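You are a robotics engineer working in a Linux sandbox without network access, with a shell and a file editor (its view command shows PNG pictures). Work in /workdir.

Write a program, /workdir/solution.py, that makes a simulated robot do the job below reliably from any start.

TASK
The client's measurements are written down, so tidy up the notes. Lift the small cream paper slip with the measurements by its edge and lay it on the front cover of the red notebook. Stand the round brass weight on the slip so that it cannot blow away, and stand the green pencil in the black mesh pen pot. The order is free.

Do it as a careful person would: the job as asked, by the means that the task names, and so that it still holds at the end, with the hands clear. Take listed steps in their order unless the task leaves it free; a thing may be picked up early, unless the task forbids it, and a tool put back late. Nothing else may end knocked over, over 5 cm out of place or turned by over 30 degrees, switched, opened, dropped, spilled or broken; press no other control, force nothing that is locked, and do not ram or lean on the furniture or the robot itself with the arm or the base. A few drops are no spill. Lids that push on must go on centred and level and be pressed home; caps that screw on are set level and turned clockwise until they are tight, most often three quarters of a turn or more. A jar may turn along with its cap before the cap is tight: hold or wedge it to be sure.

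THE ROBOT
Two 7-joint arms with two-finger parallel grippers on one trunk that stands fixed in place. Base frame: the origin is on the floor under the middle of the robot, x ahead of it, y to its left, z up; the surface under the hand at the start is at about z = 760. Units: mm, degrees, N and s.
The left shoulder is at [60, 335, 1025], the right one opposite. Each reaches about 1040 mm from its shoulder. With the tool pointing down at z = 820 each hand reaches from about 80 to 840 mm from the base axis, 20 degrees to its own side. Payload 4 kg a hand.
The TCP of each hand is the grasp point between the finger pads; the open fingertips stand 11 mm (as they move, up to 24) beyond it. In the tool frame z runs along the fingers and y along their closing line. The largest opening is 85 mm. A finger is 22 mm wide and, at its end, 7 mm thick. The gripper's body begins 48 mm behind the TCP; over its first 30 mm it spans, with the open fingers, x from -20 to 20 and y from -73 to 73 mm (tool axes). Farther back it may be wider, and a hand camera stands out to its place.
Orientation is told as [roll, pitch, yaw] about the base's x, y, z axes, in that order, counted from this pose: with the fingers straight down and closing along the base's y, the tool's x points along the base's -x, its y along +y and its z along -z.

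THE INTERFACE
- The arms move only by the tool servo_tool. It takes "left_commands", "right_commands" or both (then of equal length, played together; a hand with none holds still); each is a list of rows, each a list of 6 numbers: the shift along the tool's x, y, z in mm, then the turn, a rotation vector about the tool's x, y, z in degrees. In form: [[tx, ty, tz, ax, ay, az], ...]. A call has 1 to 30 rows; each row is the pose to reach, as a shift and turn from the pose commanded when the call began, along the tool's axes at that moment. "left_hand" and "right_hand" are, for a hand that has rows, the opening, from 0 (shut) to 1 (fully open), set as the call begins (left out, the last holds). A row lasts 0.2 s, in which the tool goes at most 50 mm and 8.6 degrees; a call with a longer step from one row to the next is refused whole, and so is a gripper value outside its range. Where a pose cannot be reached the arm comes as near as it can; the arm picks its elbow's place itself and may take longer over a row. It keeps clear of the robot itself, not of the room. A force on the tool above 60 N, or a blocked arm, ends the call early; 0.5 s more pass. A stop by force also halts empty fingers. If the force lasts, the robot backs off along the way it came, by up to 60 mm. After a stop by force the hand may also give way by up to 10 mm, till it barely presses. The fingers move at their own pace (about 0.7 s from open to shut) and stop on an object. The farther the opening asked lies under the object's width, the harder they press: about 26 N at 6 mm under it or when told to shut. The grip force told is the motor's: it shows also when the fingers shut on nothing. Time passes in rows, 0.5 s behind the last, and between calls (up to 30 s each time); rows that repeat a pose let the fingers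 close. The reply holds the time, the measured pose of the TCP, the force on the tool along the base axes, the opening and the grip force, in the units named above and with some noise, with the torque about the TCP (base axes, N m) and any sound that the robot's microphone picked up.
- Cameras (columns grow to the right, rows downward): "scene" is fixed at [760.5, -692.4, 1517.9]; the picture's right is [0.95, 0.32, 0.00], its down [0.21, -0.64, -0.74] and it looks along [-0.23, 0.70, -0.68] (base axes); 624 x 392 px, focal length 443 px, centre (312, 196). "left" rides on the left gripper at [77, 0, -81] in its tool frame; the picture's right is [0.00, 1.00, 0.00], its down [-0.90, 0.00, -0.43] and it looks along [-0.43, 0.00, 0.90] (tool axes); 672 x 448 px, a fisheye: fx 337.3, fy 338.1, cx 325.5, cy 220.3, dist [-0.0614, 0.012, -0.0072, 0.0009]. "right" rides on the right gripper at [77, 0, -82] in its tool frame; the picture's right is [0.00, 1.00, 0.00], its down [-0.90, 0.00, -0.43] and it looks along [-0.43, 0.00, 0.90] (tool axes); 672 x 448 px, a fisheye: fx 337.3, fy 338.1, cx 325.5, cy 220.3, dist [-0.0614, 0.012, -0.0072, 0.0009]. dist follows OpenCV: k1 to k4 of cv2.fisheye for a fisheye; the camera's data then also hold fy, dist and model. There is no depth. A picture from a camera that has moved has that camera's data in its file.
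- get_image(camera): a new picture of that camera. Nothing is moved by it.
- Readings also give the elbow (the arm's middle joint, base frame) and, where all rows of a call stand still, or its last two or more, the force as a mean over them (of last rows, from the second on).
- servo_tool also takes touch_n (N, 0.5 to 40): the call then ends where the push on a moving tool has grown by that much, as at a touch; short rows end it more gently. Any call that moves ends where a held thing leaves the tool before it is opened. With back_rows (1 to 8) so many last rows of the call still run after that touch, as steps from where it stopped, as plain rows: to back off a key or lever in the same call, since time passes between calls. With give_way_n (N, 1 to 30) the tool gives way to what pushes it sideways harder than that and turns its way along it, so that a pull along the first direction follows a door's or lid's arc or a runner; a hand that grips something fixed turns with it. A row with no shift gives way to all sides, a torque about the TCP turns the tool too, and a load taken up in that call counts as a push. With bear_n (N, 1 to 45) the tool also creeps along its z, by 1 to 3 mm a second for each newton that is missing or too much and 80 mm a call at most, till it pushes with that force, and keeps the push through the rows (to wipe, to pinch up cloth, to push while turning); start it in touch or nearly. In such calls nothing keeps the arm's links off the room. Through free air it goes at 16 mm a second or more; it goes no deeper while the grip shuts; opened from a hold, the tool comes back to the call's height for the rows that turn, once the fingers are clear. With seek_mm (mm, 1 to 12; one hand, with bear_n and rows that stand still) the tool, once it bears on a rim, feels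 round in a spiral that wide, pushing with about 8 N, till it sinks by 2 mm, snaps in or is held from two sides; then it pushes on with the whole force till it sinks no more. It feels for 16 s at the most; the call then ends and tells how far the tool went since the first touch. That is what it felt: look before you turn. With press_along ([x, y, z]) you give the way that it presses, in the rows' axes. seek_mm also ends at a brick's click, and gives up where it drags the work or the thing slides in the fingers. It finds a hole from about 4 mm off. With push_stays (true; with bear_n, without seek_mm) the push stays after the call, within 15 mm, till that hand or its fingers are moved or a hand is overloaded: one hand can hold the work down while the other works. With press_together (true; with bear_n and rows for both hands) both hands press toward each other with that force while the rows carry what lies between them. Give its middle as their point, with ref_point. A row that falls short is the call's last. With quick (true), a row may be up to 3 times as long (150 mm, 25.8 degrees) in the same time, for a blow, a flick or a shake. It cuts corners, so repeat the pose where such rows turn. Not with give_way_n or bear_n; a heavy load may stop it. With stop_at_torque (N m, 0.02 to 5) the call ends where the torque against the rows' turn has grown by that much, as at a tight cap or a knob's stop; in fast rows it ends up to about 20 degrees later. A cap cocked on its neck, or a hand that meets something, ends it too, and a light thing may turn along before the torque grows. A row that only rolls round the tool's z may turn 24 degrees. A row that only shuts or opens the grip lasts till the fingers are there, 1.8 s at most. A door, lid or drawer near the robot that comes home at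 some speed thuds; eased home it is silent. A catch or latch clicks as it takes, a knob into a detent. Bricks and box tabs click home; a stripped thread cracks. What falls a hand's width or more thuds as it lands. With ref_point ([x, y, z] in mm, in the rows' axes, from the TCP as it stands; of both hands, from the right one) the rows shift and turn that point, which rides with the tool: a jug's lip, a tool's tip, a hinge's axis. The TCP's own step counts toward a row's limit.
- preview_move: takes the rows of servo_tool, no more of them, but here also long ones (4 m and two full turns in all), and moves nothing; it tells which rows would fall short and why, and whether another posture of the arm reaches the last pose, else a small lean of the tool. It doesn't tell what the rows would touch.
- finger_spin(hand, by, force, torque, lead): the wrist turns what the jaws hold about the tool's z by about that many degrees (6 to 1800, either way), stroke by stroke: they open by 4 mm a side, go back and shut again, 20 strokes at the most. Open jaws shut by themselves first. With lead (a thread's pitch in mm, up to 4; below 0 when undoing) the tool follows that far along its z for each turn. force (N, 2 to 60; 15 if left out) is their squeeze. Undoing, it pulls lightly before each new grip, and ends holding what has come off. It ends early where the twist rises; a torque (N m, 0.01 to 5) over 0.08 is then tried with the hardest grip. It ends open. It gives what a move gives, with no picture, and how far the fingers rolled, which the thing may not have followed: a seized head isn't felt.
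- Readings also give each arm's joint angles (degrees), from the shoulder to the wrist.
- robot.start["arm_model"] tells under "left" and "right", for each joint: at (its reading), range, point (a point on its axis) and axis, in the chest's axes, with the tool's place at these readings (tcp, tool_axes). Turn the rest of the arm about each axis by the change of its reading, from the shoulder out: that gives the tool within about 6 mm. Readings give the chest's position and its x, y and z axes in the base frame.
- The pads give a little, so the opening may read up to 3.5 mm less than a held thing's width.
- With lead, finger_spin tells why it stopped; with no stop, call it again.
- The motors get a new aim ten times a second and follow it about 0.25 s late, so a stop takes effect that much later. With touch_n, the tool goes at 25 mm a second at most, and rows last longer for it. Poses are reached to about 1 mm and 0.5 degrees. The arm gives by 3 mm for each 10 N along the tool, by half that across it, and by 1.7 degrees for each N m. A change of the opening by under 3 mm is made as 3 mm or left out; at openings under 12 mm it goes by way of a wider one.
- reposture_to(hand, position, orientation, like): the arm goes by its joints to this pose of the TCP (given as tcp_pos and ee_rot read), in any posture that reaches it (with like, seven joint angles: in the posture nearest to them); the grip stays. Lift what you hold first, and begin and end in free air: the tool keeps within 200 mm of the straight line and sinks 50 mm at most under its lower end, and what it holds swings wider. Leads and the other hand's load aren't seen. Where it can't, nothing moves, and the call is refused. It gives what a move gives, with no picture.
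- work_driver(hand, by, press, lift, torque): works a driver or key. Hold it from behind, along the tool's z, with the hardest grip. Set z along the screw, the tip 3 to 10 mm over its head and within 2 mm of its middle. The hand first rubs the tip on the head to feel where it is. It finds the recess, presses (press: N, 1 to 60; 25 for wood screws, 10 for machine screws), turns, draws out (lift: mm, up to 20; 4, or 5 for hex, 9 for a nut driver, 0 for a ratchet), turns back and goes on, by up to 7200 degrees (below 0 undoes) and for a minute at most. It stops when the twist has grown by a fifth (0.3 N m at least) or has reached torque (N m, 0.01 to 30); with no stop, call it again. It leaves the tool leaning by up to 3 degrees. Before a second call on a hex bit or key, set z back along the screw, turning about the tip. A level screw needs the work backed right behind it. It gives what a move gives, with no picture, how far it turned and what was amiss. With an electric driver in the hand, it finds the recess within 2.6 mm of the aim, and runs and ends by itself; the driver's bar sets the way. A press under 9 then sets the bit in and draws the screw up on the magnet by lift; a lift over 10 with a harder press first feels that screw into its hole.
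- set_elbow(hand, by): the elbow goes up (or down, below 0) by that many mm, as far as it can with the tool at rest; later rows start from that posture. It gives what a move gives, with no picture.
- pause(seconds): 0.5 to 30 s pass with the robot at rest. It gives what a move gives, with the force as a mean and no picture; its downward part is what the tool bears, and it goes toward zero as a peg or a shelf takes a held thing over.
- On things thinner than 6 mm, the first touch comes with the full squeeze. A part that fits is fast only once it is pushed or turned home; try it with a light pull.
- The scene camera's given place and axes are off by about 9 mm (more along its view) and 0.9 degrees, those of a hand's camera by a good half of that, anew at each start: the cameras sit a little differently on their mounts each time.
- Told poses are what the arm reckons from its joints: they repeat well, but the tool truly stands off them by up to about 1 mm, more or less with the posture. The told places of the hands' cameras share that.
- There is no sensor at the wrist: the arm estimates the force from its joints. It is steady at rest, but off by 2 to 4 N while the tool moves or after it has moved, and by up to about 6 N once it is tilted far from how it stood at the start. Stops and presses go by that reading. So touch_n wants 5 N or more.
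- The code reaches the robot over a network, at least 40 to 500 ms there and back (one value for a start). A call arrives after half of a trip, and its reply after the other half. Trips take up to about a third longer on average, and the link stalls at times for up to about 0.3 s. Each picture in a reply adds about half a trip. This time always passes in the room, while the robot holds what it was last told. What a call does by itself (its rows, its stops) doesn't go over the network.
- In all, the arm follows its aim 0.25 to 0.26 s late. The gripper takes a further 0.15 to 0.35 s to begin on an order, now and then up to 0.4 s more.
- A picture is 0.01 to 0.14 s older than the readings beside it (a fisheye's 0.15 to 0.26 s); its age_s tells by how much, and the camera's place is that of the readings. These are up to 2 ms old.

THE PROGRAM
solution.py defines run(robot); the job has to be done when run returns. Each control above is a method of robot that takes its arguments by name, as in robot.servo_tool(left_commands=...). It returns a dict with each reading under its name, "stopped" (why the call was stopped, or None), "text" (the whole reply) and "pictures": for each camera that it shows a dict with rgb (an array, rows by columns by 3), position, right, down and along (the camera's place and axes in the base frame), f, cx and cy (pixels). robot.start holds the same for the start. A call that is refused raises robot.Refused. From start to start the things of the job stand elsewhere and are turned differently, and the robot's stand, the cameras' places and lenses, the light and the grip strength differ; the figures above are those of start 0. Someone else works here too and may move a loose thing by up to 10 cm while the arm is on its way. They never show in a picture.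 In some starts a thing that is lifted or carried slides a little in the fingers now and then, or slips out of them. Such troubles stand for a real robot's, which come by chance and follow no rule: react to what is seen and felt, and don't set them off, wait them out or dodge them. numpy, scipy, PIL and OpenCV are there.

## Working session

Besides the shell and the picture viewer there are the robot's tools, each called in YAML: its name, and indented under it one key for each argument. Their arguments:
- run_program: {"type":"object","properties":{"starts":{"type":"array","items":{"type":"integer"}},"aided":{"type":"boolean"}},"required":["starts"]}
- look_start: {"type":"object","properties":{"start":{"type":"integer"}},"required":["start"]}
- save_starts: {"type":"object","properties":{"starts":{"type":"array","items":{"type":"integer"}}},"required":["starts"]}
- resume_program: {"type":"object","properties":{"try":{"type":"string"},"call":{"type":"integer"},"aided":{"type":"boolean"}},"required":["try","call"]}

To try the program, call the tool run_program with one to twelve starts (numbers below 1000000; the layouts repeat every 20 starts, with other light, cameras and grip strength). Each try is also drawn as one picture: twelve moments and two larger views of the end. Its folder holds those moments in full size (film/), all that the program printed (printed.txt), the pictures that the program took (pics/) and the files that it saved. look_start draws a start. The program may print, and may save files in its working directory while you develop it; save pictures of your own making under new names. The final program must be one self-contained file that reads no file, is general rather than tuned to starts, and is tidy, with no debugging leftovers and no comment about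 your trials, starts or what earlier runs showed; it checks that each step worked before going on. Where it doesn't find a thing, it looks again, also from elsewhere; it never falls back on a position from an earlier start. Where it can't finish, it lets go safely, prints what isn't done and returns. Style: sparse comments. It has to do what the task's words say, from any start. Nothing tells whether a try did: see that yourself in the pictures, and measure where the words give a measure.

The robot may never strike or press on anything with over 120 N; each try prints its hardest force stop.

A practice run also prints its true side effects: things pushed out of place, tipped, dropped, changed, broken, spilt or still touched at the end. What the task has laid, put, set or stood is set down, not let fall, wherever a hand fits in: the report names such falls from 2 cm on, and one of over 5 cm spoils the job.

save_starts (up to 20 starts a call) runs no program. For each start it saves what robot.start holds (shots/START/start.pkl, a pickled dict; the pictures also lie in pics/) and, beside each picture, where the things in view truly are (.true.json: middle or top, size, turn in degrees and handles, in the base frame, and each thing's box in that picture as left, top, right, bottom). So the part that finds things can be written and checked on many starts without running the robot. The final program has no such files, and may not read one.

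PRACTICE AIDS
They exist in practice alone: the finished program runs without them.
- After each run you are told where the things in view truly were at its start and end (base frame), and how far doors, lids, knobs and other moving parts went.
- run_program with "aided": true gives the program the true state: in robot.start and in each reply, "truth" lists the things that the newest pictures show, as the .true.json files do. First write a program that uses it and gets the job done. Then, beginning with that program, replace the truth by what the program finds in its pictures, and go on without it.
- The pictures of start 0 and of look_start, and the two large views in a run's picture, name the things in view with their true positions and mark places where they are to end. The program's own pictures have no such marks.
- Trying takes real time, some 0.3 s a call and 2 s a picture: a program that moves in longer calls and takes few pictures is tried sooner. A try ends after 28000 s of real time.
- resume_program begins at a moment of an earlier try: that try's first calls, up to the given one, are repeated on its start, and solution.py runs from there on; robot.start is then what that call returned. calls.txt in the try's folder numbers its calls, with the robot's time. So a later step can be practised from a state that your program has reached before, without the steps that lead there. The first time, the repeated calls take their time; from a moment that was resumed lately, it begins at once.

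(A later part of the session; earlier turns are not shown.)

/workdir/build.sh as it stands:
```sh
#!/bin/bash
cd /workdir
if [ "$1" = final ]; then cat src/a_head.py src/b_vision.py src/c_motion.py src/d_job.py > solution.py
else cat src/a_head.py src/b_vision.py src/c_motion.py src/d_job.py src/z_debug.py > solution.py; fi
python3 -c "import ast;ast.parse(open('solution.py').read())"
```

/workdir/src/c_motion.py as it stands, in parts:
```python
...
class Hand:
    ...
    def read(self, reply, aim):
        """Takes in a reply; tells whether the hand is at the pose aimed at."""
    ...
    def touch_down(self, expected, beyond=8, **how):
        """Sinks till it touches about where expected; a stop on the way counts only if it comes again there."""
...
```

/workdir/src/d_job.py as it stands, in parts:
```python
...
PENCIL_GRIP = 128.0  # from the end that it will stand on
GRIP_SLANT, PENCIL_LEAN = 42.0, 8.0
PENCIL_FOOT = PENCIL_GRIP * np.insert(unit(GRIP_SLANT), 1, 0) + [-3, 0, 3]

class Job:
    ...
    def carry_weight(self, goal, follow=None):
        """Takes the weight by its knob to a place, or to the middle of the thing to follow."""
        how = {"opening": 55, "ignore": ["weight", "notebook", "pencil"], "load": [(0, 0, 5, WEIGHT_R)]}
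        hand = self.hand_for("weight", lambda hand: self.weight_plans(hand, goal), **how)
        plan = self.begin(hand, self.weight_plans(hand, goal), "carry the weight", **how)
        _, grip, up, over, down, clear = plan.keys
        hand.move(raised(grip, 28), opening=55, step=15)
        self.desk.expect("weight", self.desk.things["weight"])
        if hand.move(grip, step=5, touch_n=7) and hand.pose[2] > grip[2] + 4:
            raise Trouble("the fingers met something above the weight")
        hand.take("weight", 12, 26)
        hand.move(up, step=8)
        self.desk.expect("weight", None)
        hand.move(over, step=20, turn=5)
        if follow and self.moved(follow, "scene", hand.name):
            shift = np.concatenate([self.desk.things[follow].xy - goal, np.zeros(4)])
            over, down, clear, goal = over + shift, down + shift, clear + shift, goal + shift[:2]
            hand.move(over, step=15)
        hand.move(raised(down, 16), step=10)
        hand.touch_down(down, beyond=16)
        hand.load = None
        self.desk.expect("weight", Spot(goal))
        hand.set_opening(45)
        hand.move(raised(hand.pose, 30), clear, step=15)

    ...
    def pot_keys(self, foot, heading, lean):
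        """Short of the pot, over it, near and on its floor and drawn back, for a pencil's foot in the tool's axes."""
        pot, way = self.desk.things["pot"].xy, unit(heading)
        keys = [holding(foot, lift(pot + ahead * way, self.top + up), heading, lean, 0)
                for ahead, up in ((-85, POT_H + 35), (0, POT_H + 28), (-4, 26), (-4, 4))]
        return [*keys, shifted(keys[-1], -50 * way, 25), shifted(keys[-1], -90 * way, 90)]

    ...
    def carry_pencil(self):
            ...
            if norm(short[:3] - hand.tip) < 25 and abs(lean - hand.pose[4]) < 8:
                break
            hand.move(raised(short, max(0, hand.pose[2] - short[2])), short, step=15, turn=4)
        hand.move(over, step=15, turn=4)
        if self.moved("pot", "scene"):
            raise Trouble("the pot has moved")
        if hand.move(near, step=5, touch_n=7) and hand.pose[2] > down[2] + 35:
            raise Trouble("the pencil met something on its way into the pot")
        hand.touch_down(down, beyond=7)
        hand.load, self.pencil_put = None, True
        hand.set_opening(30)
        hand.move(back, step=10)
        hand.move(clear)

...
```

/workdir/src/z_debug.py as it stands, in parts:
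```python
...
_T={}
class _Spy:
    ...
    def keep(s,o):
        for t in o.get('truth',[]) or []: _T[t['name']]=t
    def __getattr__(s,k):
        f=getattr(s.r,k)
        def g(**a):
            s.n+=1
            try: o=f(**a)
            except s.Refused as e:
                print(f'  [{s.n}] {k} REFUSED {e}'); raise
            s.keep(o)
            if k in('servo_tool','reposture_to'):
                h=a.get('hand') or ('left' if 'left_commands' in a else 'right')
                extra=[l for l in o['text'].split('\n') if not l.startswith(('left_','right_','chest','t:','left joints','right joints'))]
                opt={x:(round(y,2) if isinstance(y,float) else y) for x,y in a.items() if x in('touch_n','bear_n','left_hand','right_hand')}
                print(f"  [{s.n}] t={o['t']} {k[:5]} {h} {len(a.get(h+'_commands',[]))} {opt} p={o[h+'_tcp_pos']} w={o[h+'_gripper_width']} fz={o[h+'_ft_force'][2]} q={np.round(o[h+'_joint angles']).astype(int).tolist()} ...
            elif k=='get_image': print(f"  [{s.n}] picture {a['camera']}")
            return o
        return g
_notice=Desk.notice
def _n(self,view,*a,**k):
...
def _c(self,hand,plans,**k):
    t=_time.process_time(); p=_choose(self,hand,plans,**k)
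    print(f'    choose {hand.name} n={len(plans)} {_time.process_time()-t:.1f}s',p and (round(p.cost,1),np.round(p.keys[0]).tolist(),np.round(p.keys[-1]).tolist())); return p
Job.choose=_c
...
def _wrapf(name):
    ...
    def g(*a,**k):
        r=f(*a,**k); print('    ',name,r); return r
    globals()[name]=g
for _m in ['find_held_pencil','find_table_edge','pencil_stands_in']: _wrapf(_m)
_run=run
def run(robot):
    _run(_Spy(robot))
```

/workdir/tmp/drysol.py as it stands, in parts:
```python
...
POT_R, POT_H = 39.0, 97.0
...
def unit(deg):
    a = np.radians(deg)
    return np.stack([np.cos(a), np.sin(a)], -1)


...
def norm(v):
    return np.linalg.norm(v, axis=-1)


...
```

View /workdir/runs/010_start0/film.png

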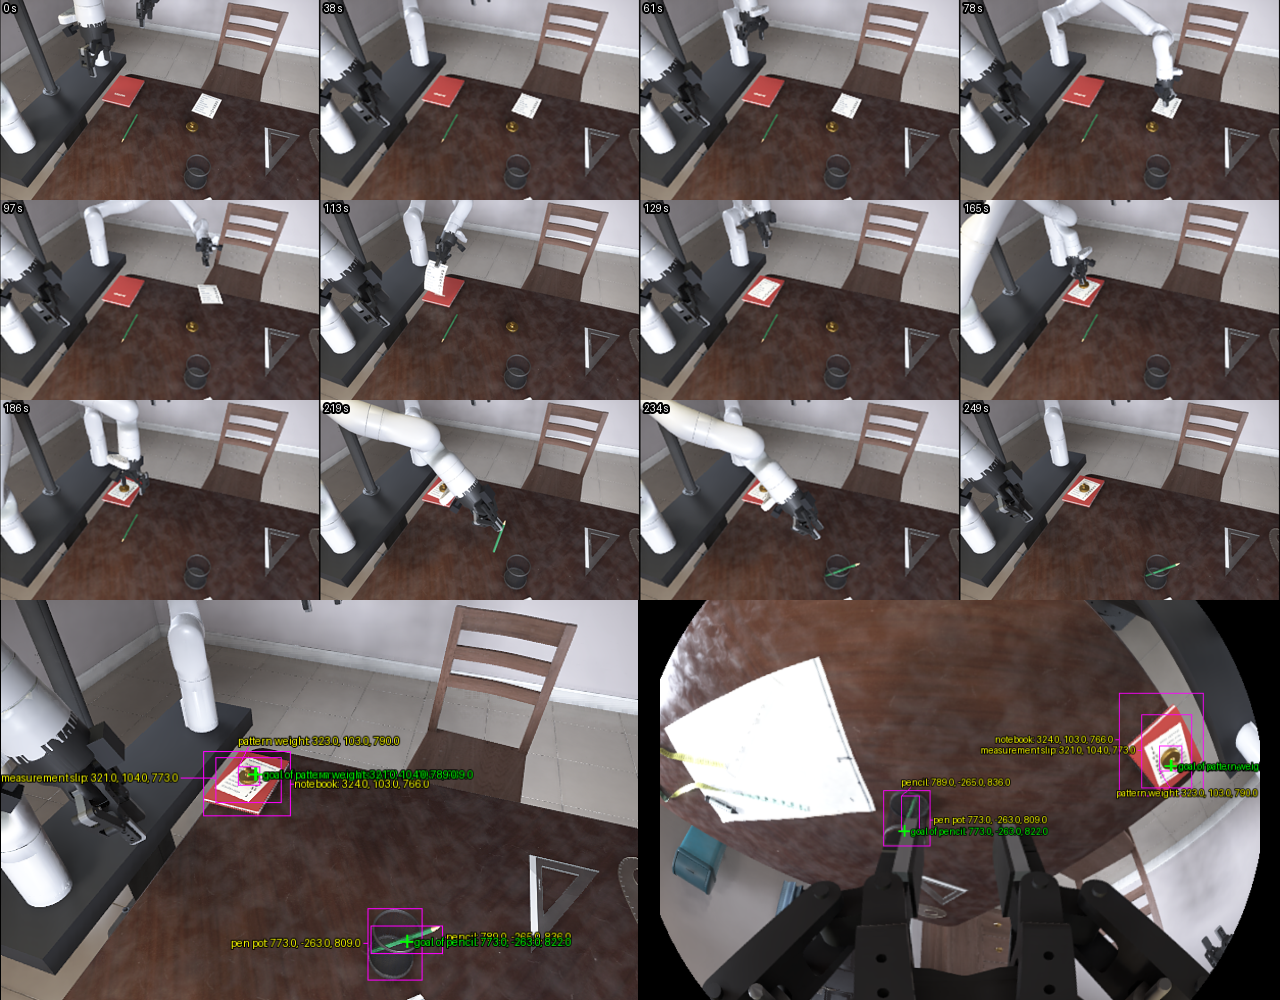

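```bash
cd /workdir && cut -c1-260 runs/010_start0/printed.txt | sed 's/stopped in row \([0-9]*\) ([a-z]* hand): the force on the tool changed.*/TOUCH \1/' | head -135
```

```text
    saw left notebook [314.4, 110.0] 90 s=0.70 err=[-9.6, 7.0]; slip [740.0, 144.5] 80 s=1.00 err=[-10.0, 4.5]; pencil [441.0, -113.0] 270 s=1.00 err=[-9.0, 8.0]
    saw right notebook [314.1, 106.5] 90 s=0.80 err=[-9.9, 3.5]; pot [760.2, -252.6] 0 s=0.81 err=[-12.8, 10.4]; pencil [441.1, -112.1] 270 s=1.00 err=[-8.9, 8.9]
    saw scene notebook [314.0, 106.2] 90 s=0.80 err=[-10.0, 3.2]; slip [737.8, 142.9] 80 s=1.00 err=[-12.2, 2.9]; weight [699.1, -23.6] -0 s=0.92 err=[-11.9, 3.4]; pot [761.0, -254.0] 0 s=0.81 err=[-12.0, 9.0]; pencil [441.0, -112.9] 270 s=1.00 err=[-9.0, 8.1]
    choose left n=2 0.0s (np.float64(21.2), [430.0, 390.0, 1110.0, -35.0, 20.0, 0.0], [430.0, 390.0, 1110.0, -35.0, 20.0, 0.0])
  [1] t=17.9 repos left 0 {} p=[423.5, 394.9, 1133.0] w=85.2 fz=-0.9 q=[-37, -1, -12, 95, -18, 76, -117] like=[-55, -1, -29, 95, -18, 76, -117] 
    choose right n=9 0.0s (np.float64(2.6), [480.0, -113.0, 945.0, 30.0, 0.0, -30.0], [480.0, -113.0, 945.0, 30.0, 0.0, -30.0])
  [2] t=20.2 servo right 8 {} p=[479.5, -112.3, 969.7] w=85.2 fz=1.3 q=[1, 33, -44, 86, 23, 71, 133] 
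  [4] picture right
    saw right pencil [441.9, -113.5] 270 s=1.00 err=[-8.1, 7.5]
    choose right n=9 0.0s (np.float64(12.4), [403.0, -120.0, 945.0, 30.0, 0.0, -200.0], [403.0, -120.0, 945.0, 30.0, 0.0, -200.0])
  [5] t=30.8 repos right 0 {} p=[403.1, -120.5, 969.6] w=85.2 fz=0.2 q=[27, 18, -6, 100, 2, 62, -23] like=[29, 17, -3, 101, 1, 62, -22] 
  [7] picture right
    saw right pencil [450.5, -119.4] 270 s=1.00 err=[0.5, 1.6]
    choose right n=2 0.0s (np.float64(7.5), [430.0, -390.0, 1110.0, 35.0, 20.0, 0.0], [430.0, -390.0, 1110.0, 35.0, 20.0, 0.0])
  [8] t=38.4 repos right 0 {} p=[423.1, -394.7, 1132.8] w=85.2 fz=-1.1 q=[-36, -1, -11, 95, -18, 76, -117] like=[-55, -1, -29, 95, -18, 76, -117] 
    choose left n=9 0.0s (np.float64(19.0), [351.0, 111.0, 1014.0, -42.0, 0.0, 60.0], [351.0, 111.0, 1014.0, -42.0, 0.0, 60.0])
  [9] t=51.2 repos left 0 {} p=[351.5, 110.7, 1038.7] w=85.2 fz=-0.3 q=[14, 10, -27, 98, 5, 73, 120] like=[17, 10, -24, 98, 4, 73, 120] 
  [11] picture left
    saw left notebook [320.0, 101.6] 90 s=0.98 err=[-4.0, -1.4]; pencil [450.5, -119.3] 270 s=1.00 err=[0.5, 1.7]
    choose left n=9 0.0s (np.float64(11.3), [291.0, 113.0, 1014.0, -42.0, 0.0, 200.0], [291.0, 113.0, 1014.0, -42.0, 0.0, 200.0])
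  [12] t=61.1 repos left 0 {} p=[291.3, 113.3, 1038.5] w=85.2 fz=-1.2 q=[30, 3, -14, 105, 1, 72, -22] like=[40, 3, -4, 106, 0, 72, -21] 
  [14] picture left
    saw left notebook [321.2, 102.3] 90 s=0.98 err=[-2.8, -0.7]
>> lay_slip
    choose left n=96 0.1s (np.float64(10.4), [672.0, 160.0, 960.0, -16.0, 12.0, 180.0], [672.0, 160.0, 960.0, -16.0, 12.0, 180.0])
  [15] t=65.7 repos left 0 {} p=[667.6, 162.1, 982.4] w=85.2 fz=0.2 q=[13, 39, -4, 64, 3, 66, -2] like=[13, 38, -4, 65, 3, 65, -1] 
  [17] picture left
    saw left slip [749.3, 138.7] 80 s=1.00 err=[-0.7, -1.3]; weight [710.1, -29.7] -0 s=1.00 err=[-0.9, -2.7]
     find_table_edge Spot(xy=array([749.30247265, 255.21473345]), angle=0.0, score=0.9998139558836471)
>> slide_to_edge
    choose left n=48 0.2s (np.float64(27.5), [747.0, 125.0, 861.0, -32.0, 14.0, 270.0], [754.0, 218.0, 861.0, -2.0, 14.0, 270.0])
  [18] t=72.5 repos left 0 {} p=[742.0, 128.3, 884.1] w=85.2 fz=-0.2 q=[15, 54, 2, 53, -7, 60, -70] like=[15, 53, 0, 53, -5, 60, -71] 
  [19] t=74.1 servo left 2 {'left_hand': 0.0} p=[741.7, 127.8, 824.8] w=0.0 fz=0.2 q=[15, 57, 2, 58, -7, 52, -69] 
  [20] t=75.8 servo left 5 {} p=[742.1, 127.7, 798.8] w=0.0 fz=0.6 q=[15, 59, 0, 59, -6, 49, -69] 
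  [21] t=78.2 servo left 8 {'touch_n': 5} p=[742.6, 128.3, 784.8] w=0.0 fz=0.7 q=[15, 60, 1, 59, -6, 48, -69] ["TOUCH 8
  [22] t=82.5 servo left 18 {'bear_n': 6.0} p=[749.2, 215.8, 784.6] w=0.0 fz=6.0 q=[15, 58, 11, 64, -11, 45, -91] 
  [23] t=83.7 servo left 2 {} p=[748.1, 217.6, 795.0] w=0.0 fz=-0.4 q=[16, 57, 12, 64, -11, 46, -92] 
  [24] t=85.0 servo left 3 {} p=[748.5, 217.8, 883.5] w=0.0 fz=-0.5 q=[15, 51, 13, 59, -10, 57, -92] 
<< lay_slip False
>> lay_slip
    choose left n=96 0.1s (np.float64(8.1), [701.0, 202.0, 967.0, -9.0, 12.0, 270.0], [701.0, 202.0, 967.0, -9.0, 12.0, 270.0])
  [25] t=86.8 servo left 5 {} p=[695.6, 202.4, 991.0] w=0.0 fz=-0.8 q=[17, 41, 12, 59, -8, 69, -88] 
  [26] t=88.5 servo left 1 {'left_hand': 1.0} p=[695.9, 202.4, 991.2] w=84.9 fz=-0.4 q=[17, 41, 12, 59, -8, 69, -88] 
  [27] picture left
    saw left slip [747.5, 230.8] 110 s=0.89 err=[-0.5, -1.2]; weight [710.0, -29.8] -0 s=1.00 err=[-1.0, -2.8]
    choose left n=10 0.0s (np.float64(10.6), [712.0, 327.0, 888.0, -70.0, 84.0, -90.0], [730.0, 278.0, 760.0, -70.0, 84.0, -90.0])
>> carry_slip
    choose left n=10 0.0s (np.float64(10.6), [712.0, 327.0, 888.0, -70.0, 84.0, -90.0], [730.0, 278.0, 760.0, -70.0, 84.0, -90.0])
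  [28] t=96.8 repos left 0 {} p=[704.0, 349.8, 890.3] w=84.9 fz=-4.5 q=[-38, 74, -18, 63, -64, 82, 43] like=[-37, 74, -16, 63, -66, 83, 44] 
  [29] t=98.7 servo left 6 {'left_hand': 0.42} p=[704.2, 348.7, 760.4] w=36.0 fz=-2.8 q=[-36, 90, -16, 51, -64, 84, 49] 
  [30] t=101.8 servo left 11 {'touch_n': 8} p=[722.1, 300.1, 763.2] w=36.0 fz=-4.4 q=[-32, 89, -18, 55, -66, 78, 50] 
  [31] t=103.4 servo left 1 {'left_hand': 0.0} p=[722.1, 300.4, 763.2] w=1.6 fz=-4.6 q=[-32, 89, -18, 55, -66, 78, 50] 
  [32] t=107.2 servo left 15 {} p=[753.6, 215.2, 943.5] w=1.6 fz=-2.0 q=[-12, 54, -4, 62, -52, 65, 13] 
    choose left n=216 0.1s (np.float64(7.1), [537.0, 133.0, 928.0, -85.0, 50.0, -90.0], [336.0, 189.0, 881.0, -100.0, 50.0, -90.0])
  [33] t=112.5 servo left 22 {} p=[317.6, 85.3, 944.7] w=1.6 fz=-3.6 q=[-13, 22, -19, 130, -59, 53, 52] 
  [34] picture left
    saw left 
  [35] picture scene
    saw scene weight [710.0, -29.7] -0 s=1.00 err=[-1.0, -2.7]; pot [771.9, -259.9] 0 s=0.81 err=[-1.1, 3.1]; pencil [450.5, -119.3] 270 s=1.00 err=[0.5, 1.7]
  [36] picture right
    saw right weight [709.8, -29.6] -0 s=1.00 err=[-1.2, -2.6]; pot [770.5, -261.8] 0 s=0.77 err=[-2.5, 1.2]; pencil [450.6, -119.1] 270 s=1.00 err=[0.6, 1.9]
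  [37] t=118.1 servo left 16 {} p=[333.1, 170.2, 807.9] w=1.6 fz=-2.1 q=[-22, 46, -12, 130, -58, 44, 79] 
  [38] t=120.3 servo left 8 {'touch_n': 5} p=[332.8, 169.7, 793.9] w=1.6 fz=-0.1 q=[-23, 49, -13, 130, -60, 42, 82] ["TOUCH 7
  [39] t=122.0 servo left 5 {'left_hand': 0.15} p=[332.5, 169.8, 800.9] w=12.4 fz=-4.6 q=[-23, 48, -13, 130, -59, 43, 81] 
  [40] t=124.3 servo left 8 {} p=[339.5, 207.7, 806.7] w=12.4 fz=-3.0 q=[-26, 47, -9, 127, -52, 48, 78] 
  [41] t=125.7 servo left 3 {} p=[338.9, 206.4, 896.7] w=12.4 fz=-3.3 q=[-25, 31, -8, 126, -46, 60, 64] 
<< lay_slip False
>> lay_slip
    choose left n=96 0.1s (np.float64(3.9), [342.0, 126.0, 1014.0, -42.0, 0.0, 90.0], [342.0, 126.0, 1014.0, -42.0, 0.0, 90.0])
  [42] t=129.1 repos left 0 {} p=[341.4, 125.6, 1038.5] w=12.4 fz=-1.5 q=[21, 7, -16, 101, 2, 72, 94] like=[24, 7, -14, 101, 2, 72, 94] 
  [43] t=130.8 servo left 1 {'left_hand': 1.0} p=[341.7, 125.8, 1038.6] w=85.2 fz=-1.5 q=[21, 7, -16, 100, 2, 72, 94] 
  [44] picture left
    saw left notebook [320.9, 102.3] 90 s=0.94 err=[-3.1, -0.7]; slip [320.8, 103.4] 80 s=1.00 err=[-0.2, -0.6]; pencil [450.6, -119.0] 270 s=1.00 err=[0.6, 2.0]
<< lay_slip True
>> weigh_down
>> carry_weight
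    choose left n=2 0.0s (np.float64(16.8), [430.0, 390.0, 1110.0, -35.0, 20.0, 0.0], [430.0, 390.0, 1110.0, -35.0, 20.0, 0.0])
  [45] t=142.9 repos left 0 {} p=[423.0, 394.5, 1132.8] w=85.2 fz=-1.3 q=[-25, -1, -1, 95, -17, 76, -118] like=[-55, -1, -29, 95, -18, 76, -117] 
    choose right n=96 0.1s (np.float64(11.7), [662.0, -6.0, 924.0, 25.0, 12.0, 90.0], [662.0, -6.0, 924.0, 25.0, 12.0, 90.0])
  [46] t=146.6 repos right 0 {} p=[657.1, -8.2, 947.1] w=85.2 fz=-0.1 q=[20, 49, -22, 54, 19, 68, -103] like=[19, 49, -22, 54, 20, 68, -104] 
  [48] picture right
    saw right weight [709.9, -27.3] 0 s=0.98 err=[-1.1, -0.3]
    choose right n=300 0.4s (np.float64(10.8), [712.0, -27.0, 863.0, -5.0, 10.0, 180.0], [323.0, 103.0, 881.0, -5.0, 10.0, 180.0])
    choose right n=300 0.4s (np.float64(10.8), [712.0, -27.0, 863.0, -5.0, 10.0, 180.0], [323.0, 103.0, 881.0, -5.0, 10.0, 180.0])
  [49] t=153.4 repos right 0 {} p=[707.1, -26.7, 886.3] w=85.2 fz=0.2 q=[19, 61, -27, 41, 31, 75, -43] like=[20, 61, -27, 40, 30, 75, -43] 
  [50] t=154.9 servo right 4 {'right_hand': 0.65} p=[708.2, -27.0, 829.4] w=55.2 fz=0.2 q=[19, 64, -26, 45, 31, 68, -45] 
  [51] t=156.8 servo right 6 {'touch_n': 7} p=[706.9, -27.4, 801.3] w=55.2 fz=1.8 q=[19, 66, -25, 46, 31, 65, -45] 
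  [52] t=158.4 servo right 1 {'right_hand': 0.0} p=[706.8, -27.3, 801.6] w=18.3 fz=2.6 q=[19, 65, -25, 47, 31, 65, -45] 
  [53] t=160.1 servo right 5 {} p=[707.9, -27.4, 839.9] w=18.3 fz=-4.6 q=[19, 63, -25, 45, 30, 68, -44] 
  [54] t=165.0 servo right 21 {} p=[318.4, 103.8, 839.3] w=18.3 fz=-2.2 q=[51, 40, -21, 95, 31, 48, -94] 
  [55] picture scene
    saw scene notebook [321.1, 102.3] 90 s=0.94 err=[-2.9, -0.7]; slip [321.0, 103.3] 80 s=1.00 err=[-0.0, -0.7]; pot [770.4, -261.3] 0 s=0.77 err=[-2.6, 1.7]; pencil [451.6, -119.7] 270 s=1.00 err=[1.6, 1.3]
  [56] t=166.6 servo right 1 {} p=[318.6, 104.4, 830.4] w=18.3 fz=-1.7 q=[51, 40, -22, 96, 33, 48, -95] 
  [57] t=168.8 servo right 11 {'touch_n': 5} p=[318.4, 103.5, 814.7] w=18.3 fz=-0.2 q=[52, 42, -21, 97, 34, 45, -96] ["TOUCH 7
  [58] t=170.1 servo right 1 {'right_hand': 0.53} p=[318.5, 103.7, 815.0] w=45.0 fz=1.7 q=[52, 42, -21, 97, 34, 45, -96] 
  [59] t=172.1 servo right 6 {} p=[318.4, 103.9, 904.8] w=45.0 fz=-0.8 q=[50, 34, -24, 91, 28, 57, -89] 
<< weigh_down False
>> weigh_down
    choose right n=96 0.1s (np.float64(2.1), [294.0, 120.0, 1020.0, 59.0, 0.0, 90.0], [294.0, 120.0, 1020.0, 59.0, 0.0, 90.0])
  [60] t=174.3 repos right 0 {} p=[294.2, 119.1, 1044.3] w=45.0 fz=-1.3 q=[49, 30, -24, 70, 12, 83, -102] like=[49, 30, -24, 70, 12, 83, -102] 
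  [61] t=175.9 servo right 1 {'right_hand': 1.0} p=[294.1, 119.2, 1044.3] w=84.9 fz=-1.1 q=[49, 30, -24, 70, 12, 83, -102] 
  [62] picture right
    saw right notebook [321.4, 102.3] 90 s=0.99 err=[-2.6, -0.7]; slip [320.9, 103.4] 79 s=1.00 err=[-0.1, -0.6]; weight [322.1, 102.8] 0 s=1.00 err=[-0.9, -0.2]
<< weigh_down True
>> stand_pencil
>> carry_pencil
    choose right n=96 0.1s (np.float64(10.3), [734.0, -222.0, 1006.0, 6.0, 12.0, 90.0], [734.0, -222.0, 1006.0, 6.0, 12.0, 90.0])
  [63] t=180.0 repos right 0 {} p=[728.9, -221.3, 1029.2] w=84.9 fz=0.6 q=[10, 46, 2, 42, -1, 80, -93] like=[10, 45, 2, 42, 0, 80, -93] 
  [65] picture right
    saw right pot [769.4, -265.1] 0 s=0.77 err=[-3.6, -2.1]
    choose right n=96 0.1s (np.float64(3.6), [462.0, -82.0, 945.0, 29.0, 0.0, 45.0], [462.0, -82.0, 945.0, 29.0, 0.0, 45.0])
  [66] t=185.8 repos right 0 {} p=[462.4, -81.9, 969.7] w=84.9 fz=1.6 q=[34, 26, 4, 87, -2, 67, -136] like=[33, 26, 3, 87, -1, 67, -137] 
  [68] picture right
    saw right pencil [448.2, -119.9] 270 s=1.00 err=[-1.8, 1.1]
    choose right n=50 0.3s (np.float64(25.1), [448.0, -162.0, 852.0, -90.0, -42.0, 0.0], [689.0, -265.0, 981.0, -0.0, 40.0, 0.0])
    choose right n=50 0.3s (np.float64(25.1), [448.0, -162.0, 852.0, -90.0, -42.0, 0.0], [689.0, -265.0, 981.0, -0.0, 40.0, 0.0])
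  [69] t=201.2 repos right 0 {} p=[448.1, -177.4, 870.2] w=84.9 fz=0.4 q=[-42, 46, -51, 115, -14, 33, 103] like=[-41, 46, -50, 115, -16, 33, 105] 
  [70] t=203.0 servo right 5 {'right_hand': 0.35} p=[448.5, -178.8, 799.3] w=29.4 fz=1.5 q=[-40, 56, -47, 117, -11, 24, 107] 
  [71] t=205.2 servo right 8 {'touch_n': 5} p=[448.4, -179.2, 784.9] w=29.4 fz=2.3 q=[-39, 58, -46, 116, -10, 23, 107] ["TOUCH 8
  [72] t=206.2 servo right 1 {} p=[447.8, -177.7, 785.8] w=29.4 fz=0.1 q=[-39, 58, -46, 117, -10, 22, 107] 
  [73] t=207.7 servo right 1 {'right_hand': 0.0} p=[448.0, -177.8, 785.8] w=8.1 fz=0.1 q=[-39, 58, -46, 116, -10, 22, 107] 
  [74] t=211.2 servo right 14 {} p=[447.4, -178.8, 917.9] w=8.1 fz=-0.7 q=[-45, 41, -56, 113, -15, 39, 99] 
  [75] t=217.2 servo right 26 {} p=[682.3, -263.3, 1037.1] w=8.1 fz=-0.7 q=[-23, 28, -47, 95, 55, 35, 128] 
  [77] picture right
  [78] picture scene
    saw right pot [771.5, -260.0] 0 s=0.65 err=[-1.5, 3.0]
    saw scene pot [771.5, -260.0] 0 s=0.65 err=[-1.5, 3.0]
     find_held_pencil [97.27586739  0.         93.60772203]
  [79] t=221.6 servo right 7 {} p=[775.7, -260.6, 1037.4] w=8.1 fz=-0.6 q=[-16, 41, -46, 74, 54, 46, 138] 
  [80] picture scene
    saw scene notebook [321.3, 102.5] 90 s=0.99 err=[-2.7, -0.5]; slip [320.9, 103.6] 79 s=1.00 err=[-0.1, -0.4]; weight [322.1, 103.0] 0 s=1.00 err=[-0.9, -0.0]; pot [771.5, -260.0] 0 s=0.65 err=[-1.5, 3.0]
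  [81] t=226.8 servo right 20 {'touch_n': 7} p=[770.6, -260.1, 938.1] w=8.1 fz=1.8 q=[-13, 44, -36, 84, 64, 32, 124] 
  [82] t=229.6 servo right 10 {'touch_n': 5} p=[771.9, -260.3, 910.6] w=8.1 fz=0.7 q=[-12, 46, -34, 85, 66, 29, 122] 
  [83] t=231.1 servo right 1 {'right_hand': 0.35} p=[771.9, -260.2, 910.6] w=30.4 fz=0.7 q=[-12, 46, -34, 85, 66, 29, 122] 
  [84] t=233.1 servo right 6 {} p=[720.8, -260.0, 941.4] w=30.4 fz=-0.2 q=[-13, 38, -34, 94, 66, 27, 117] 
```

```bash
cd /workdir && python3 - <<'EOF'
p='src/d_job.py'; s=open(p).read()
s=s.replace("for ahead, up in ((-85, POT_H + 35), (0, POT_H + 28), (-4, 26), (-4, 4))]","for ahead, up in ((-85, POT_H + 35), (0, POT_H + 28), (8, 22), (10, 4))]")
s=s.replace("hand.touch_down(down, beyond=7)","hand.touch_down(down, beyond=16)")
s=s.replace("PENCIL_FOOT = PENCIL_GRIP * np.insert(unit(GRIP_SLANT), 1, 0) + [-3, 0, 3]","PENCIL_FOOT = PENCIL_GRIP * np.insert(unit(GRIP_SLANT), 1, 0)")
open(p,'w').write(s)
p='src/z_debug.py'; s=open(p).read()
s=s.replace("""        for t in o.get('truth',[]) or []: _T[t['name']]=t
""","""        for t in o.get('truth',[]) or []:
            old=_T.get(t['name']); _T[t['name']]=t
            if old and np.linalg.norm(np.subtract(old['centre'],t['centre']))>2.5:
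                print(f"      ~ {t['name']} {old['centre']} -> {t['centre']} yaw {t.get('yaw')} tilt {t.get('tilt')}"+(f" open {t.get('lies_open')}" if 'lies_open' in t else ''))
""")
s=s.replace("""            s.keep(o)
            if k in""","""            if k in""").replace("""            return o
        return g
_notice""","""            s.keep(o)
            return o
        return g
_notice""")
s=s.replace("[e[:130] for e in extra] or '')","['TOUCH '+e[15:17] if 'as much as was asked' in e else e[:200] for e in extra] or '')")
s=s.replace("(round(p.cost,1),","(round(float(p.cost),1),")
s=s.replace("r=f(*a,**k); print('    ',name,r); return r","""r=f(*a,**k); print('    ',name,r)
        t=_T.get('pencil')
        if name=='find_held_pencil' and t:
            c=(np.array(t['centre'])-a[1])@a[2]; print('     true centre in tool',c.round(1),'tilt',t['tilt'],'foot z',t['foot_top_z'],'est foot',(a[1]+a[2]@r).round(1))
        return r""")
open(p,'w').write(s)
EOF
./build.sh
```

```text
(no output)
```

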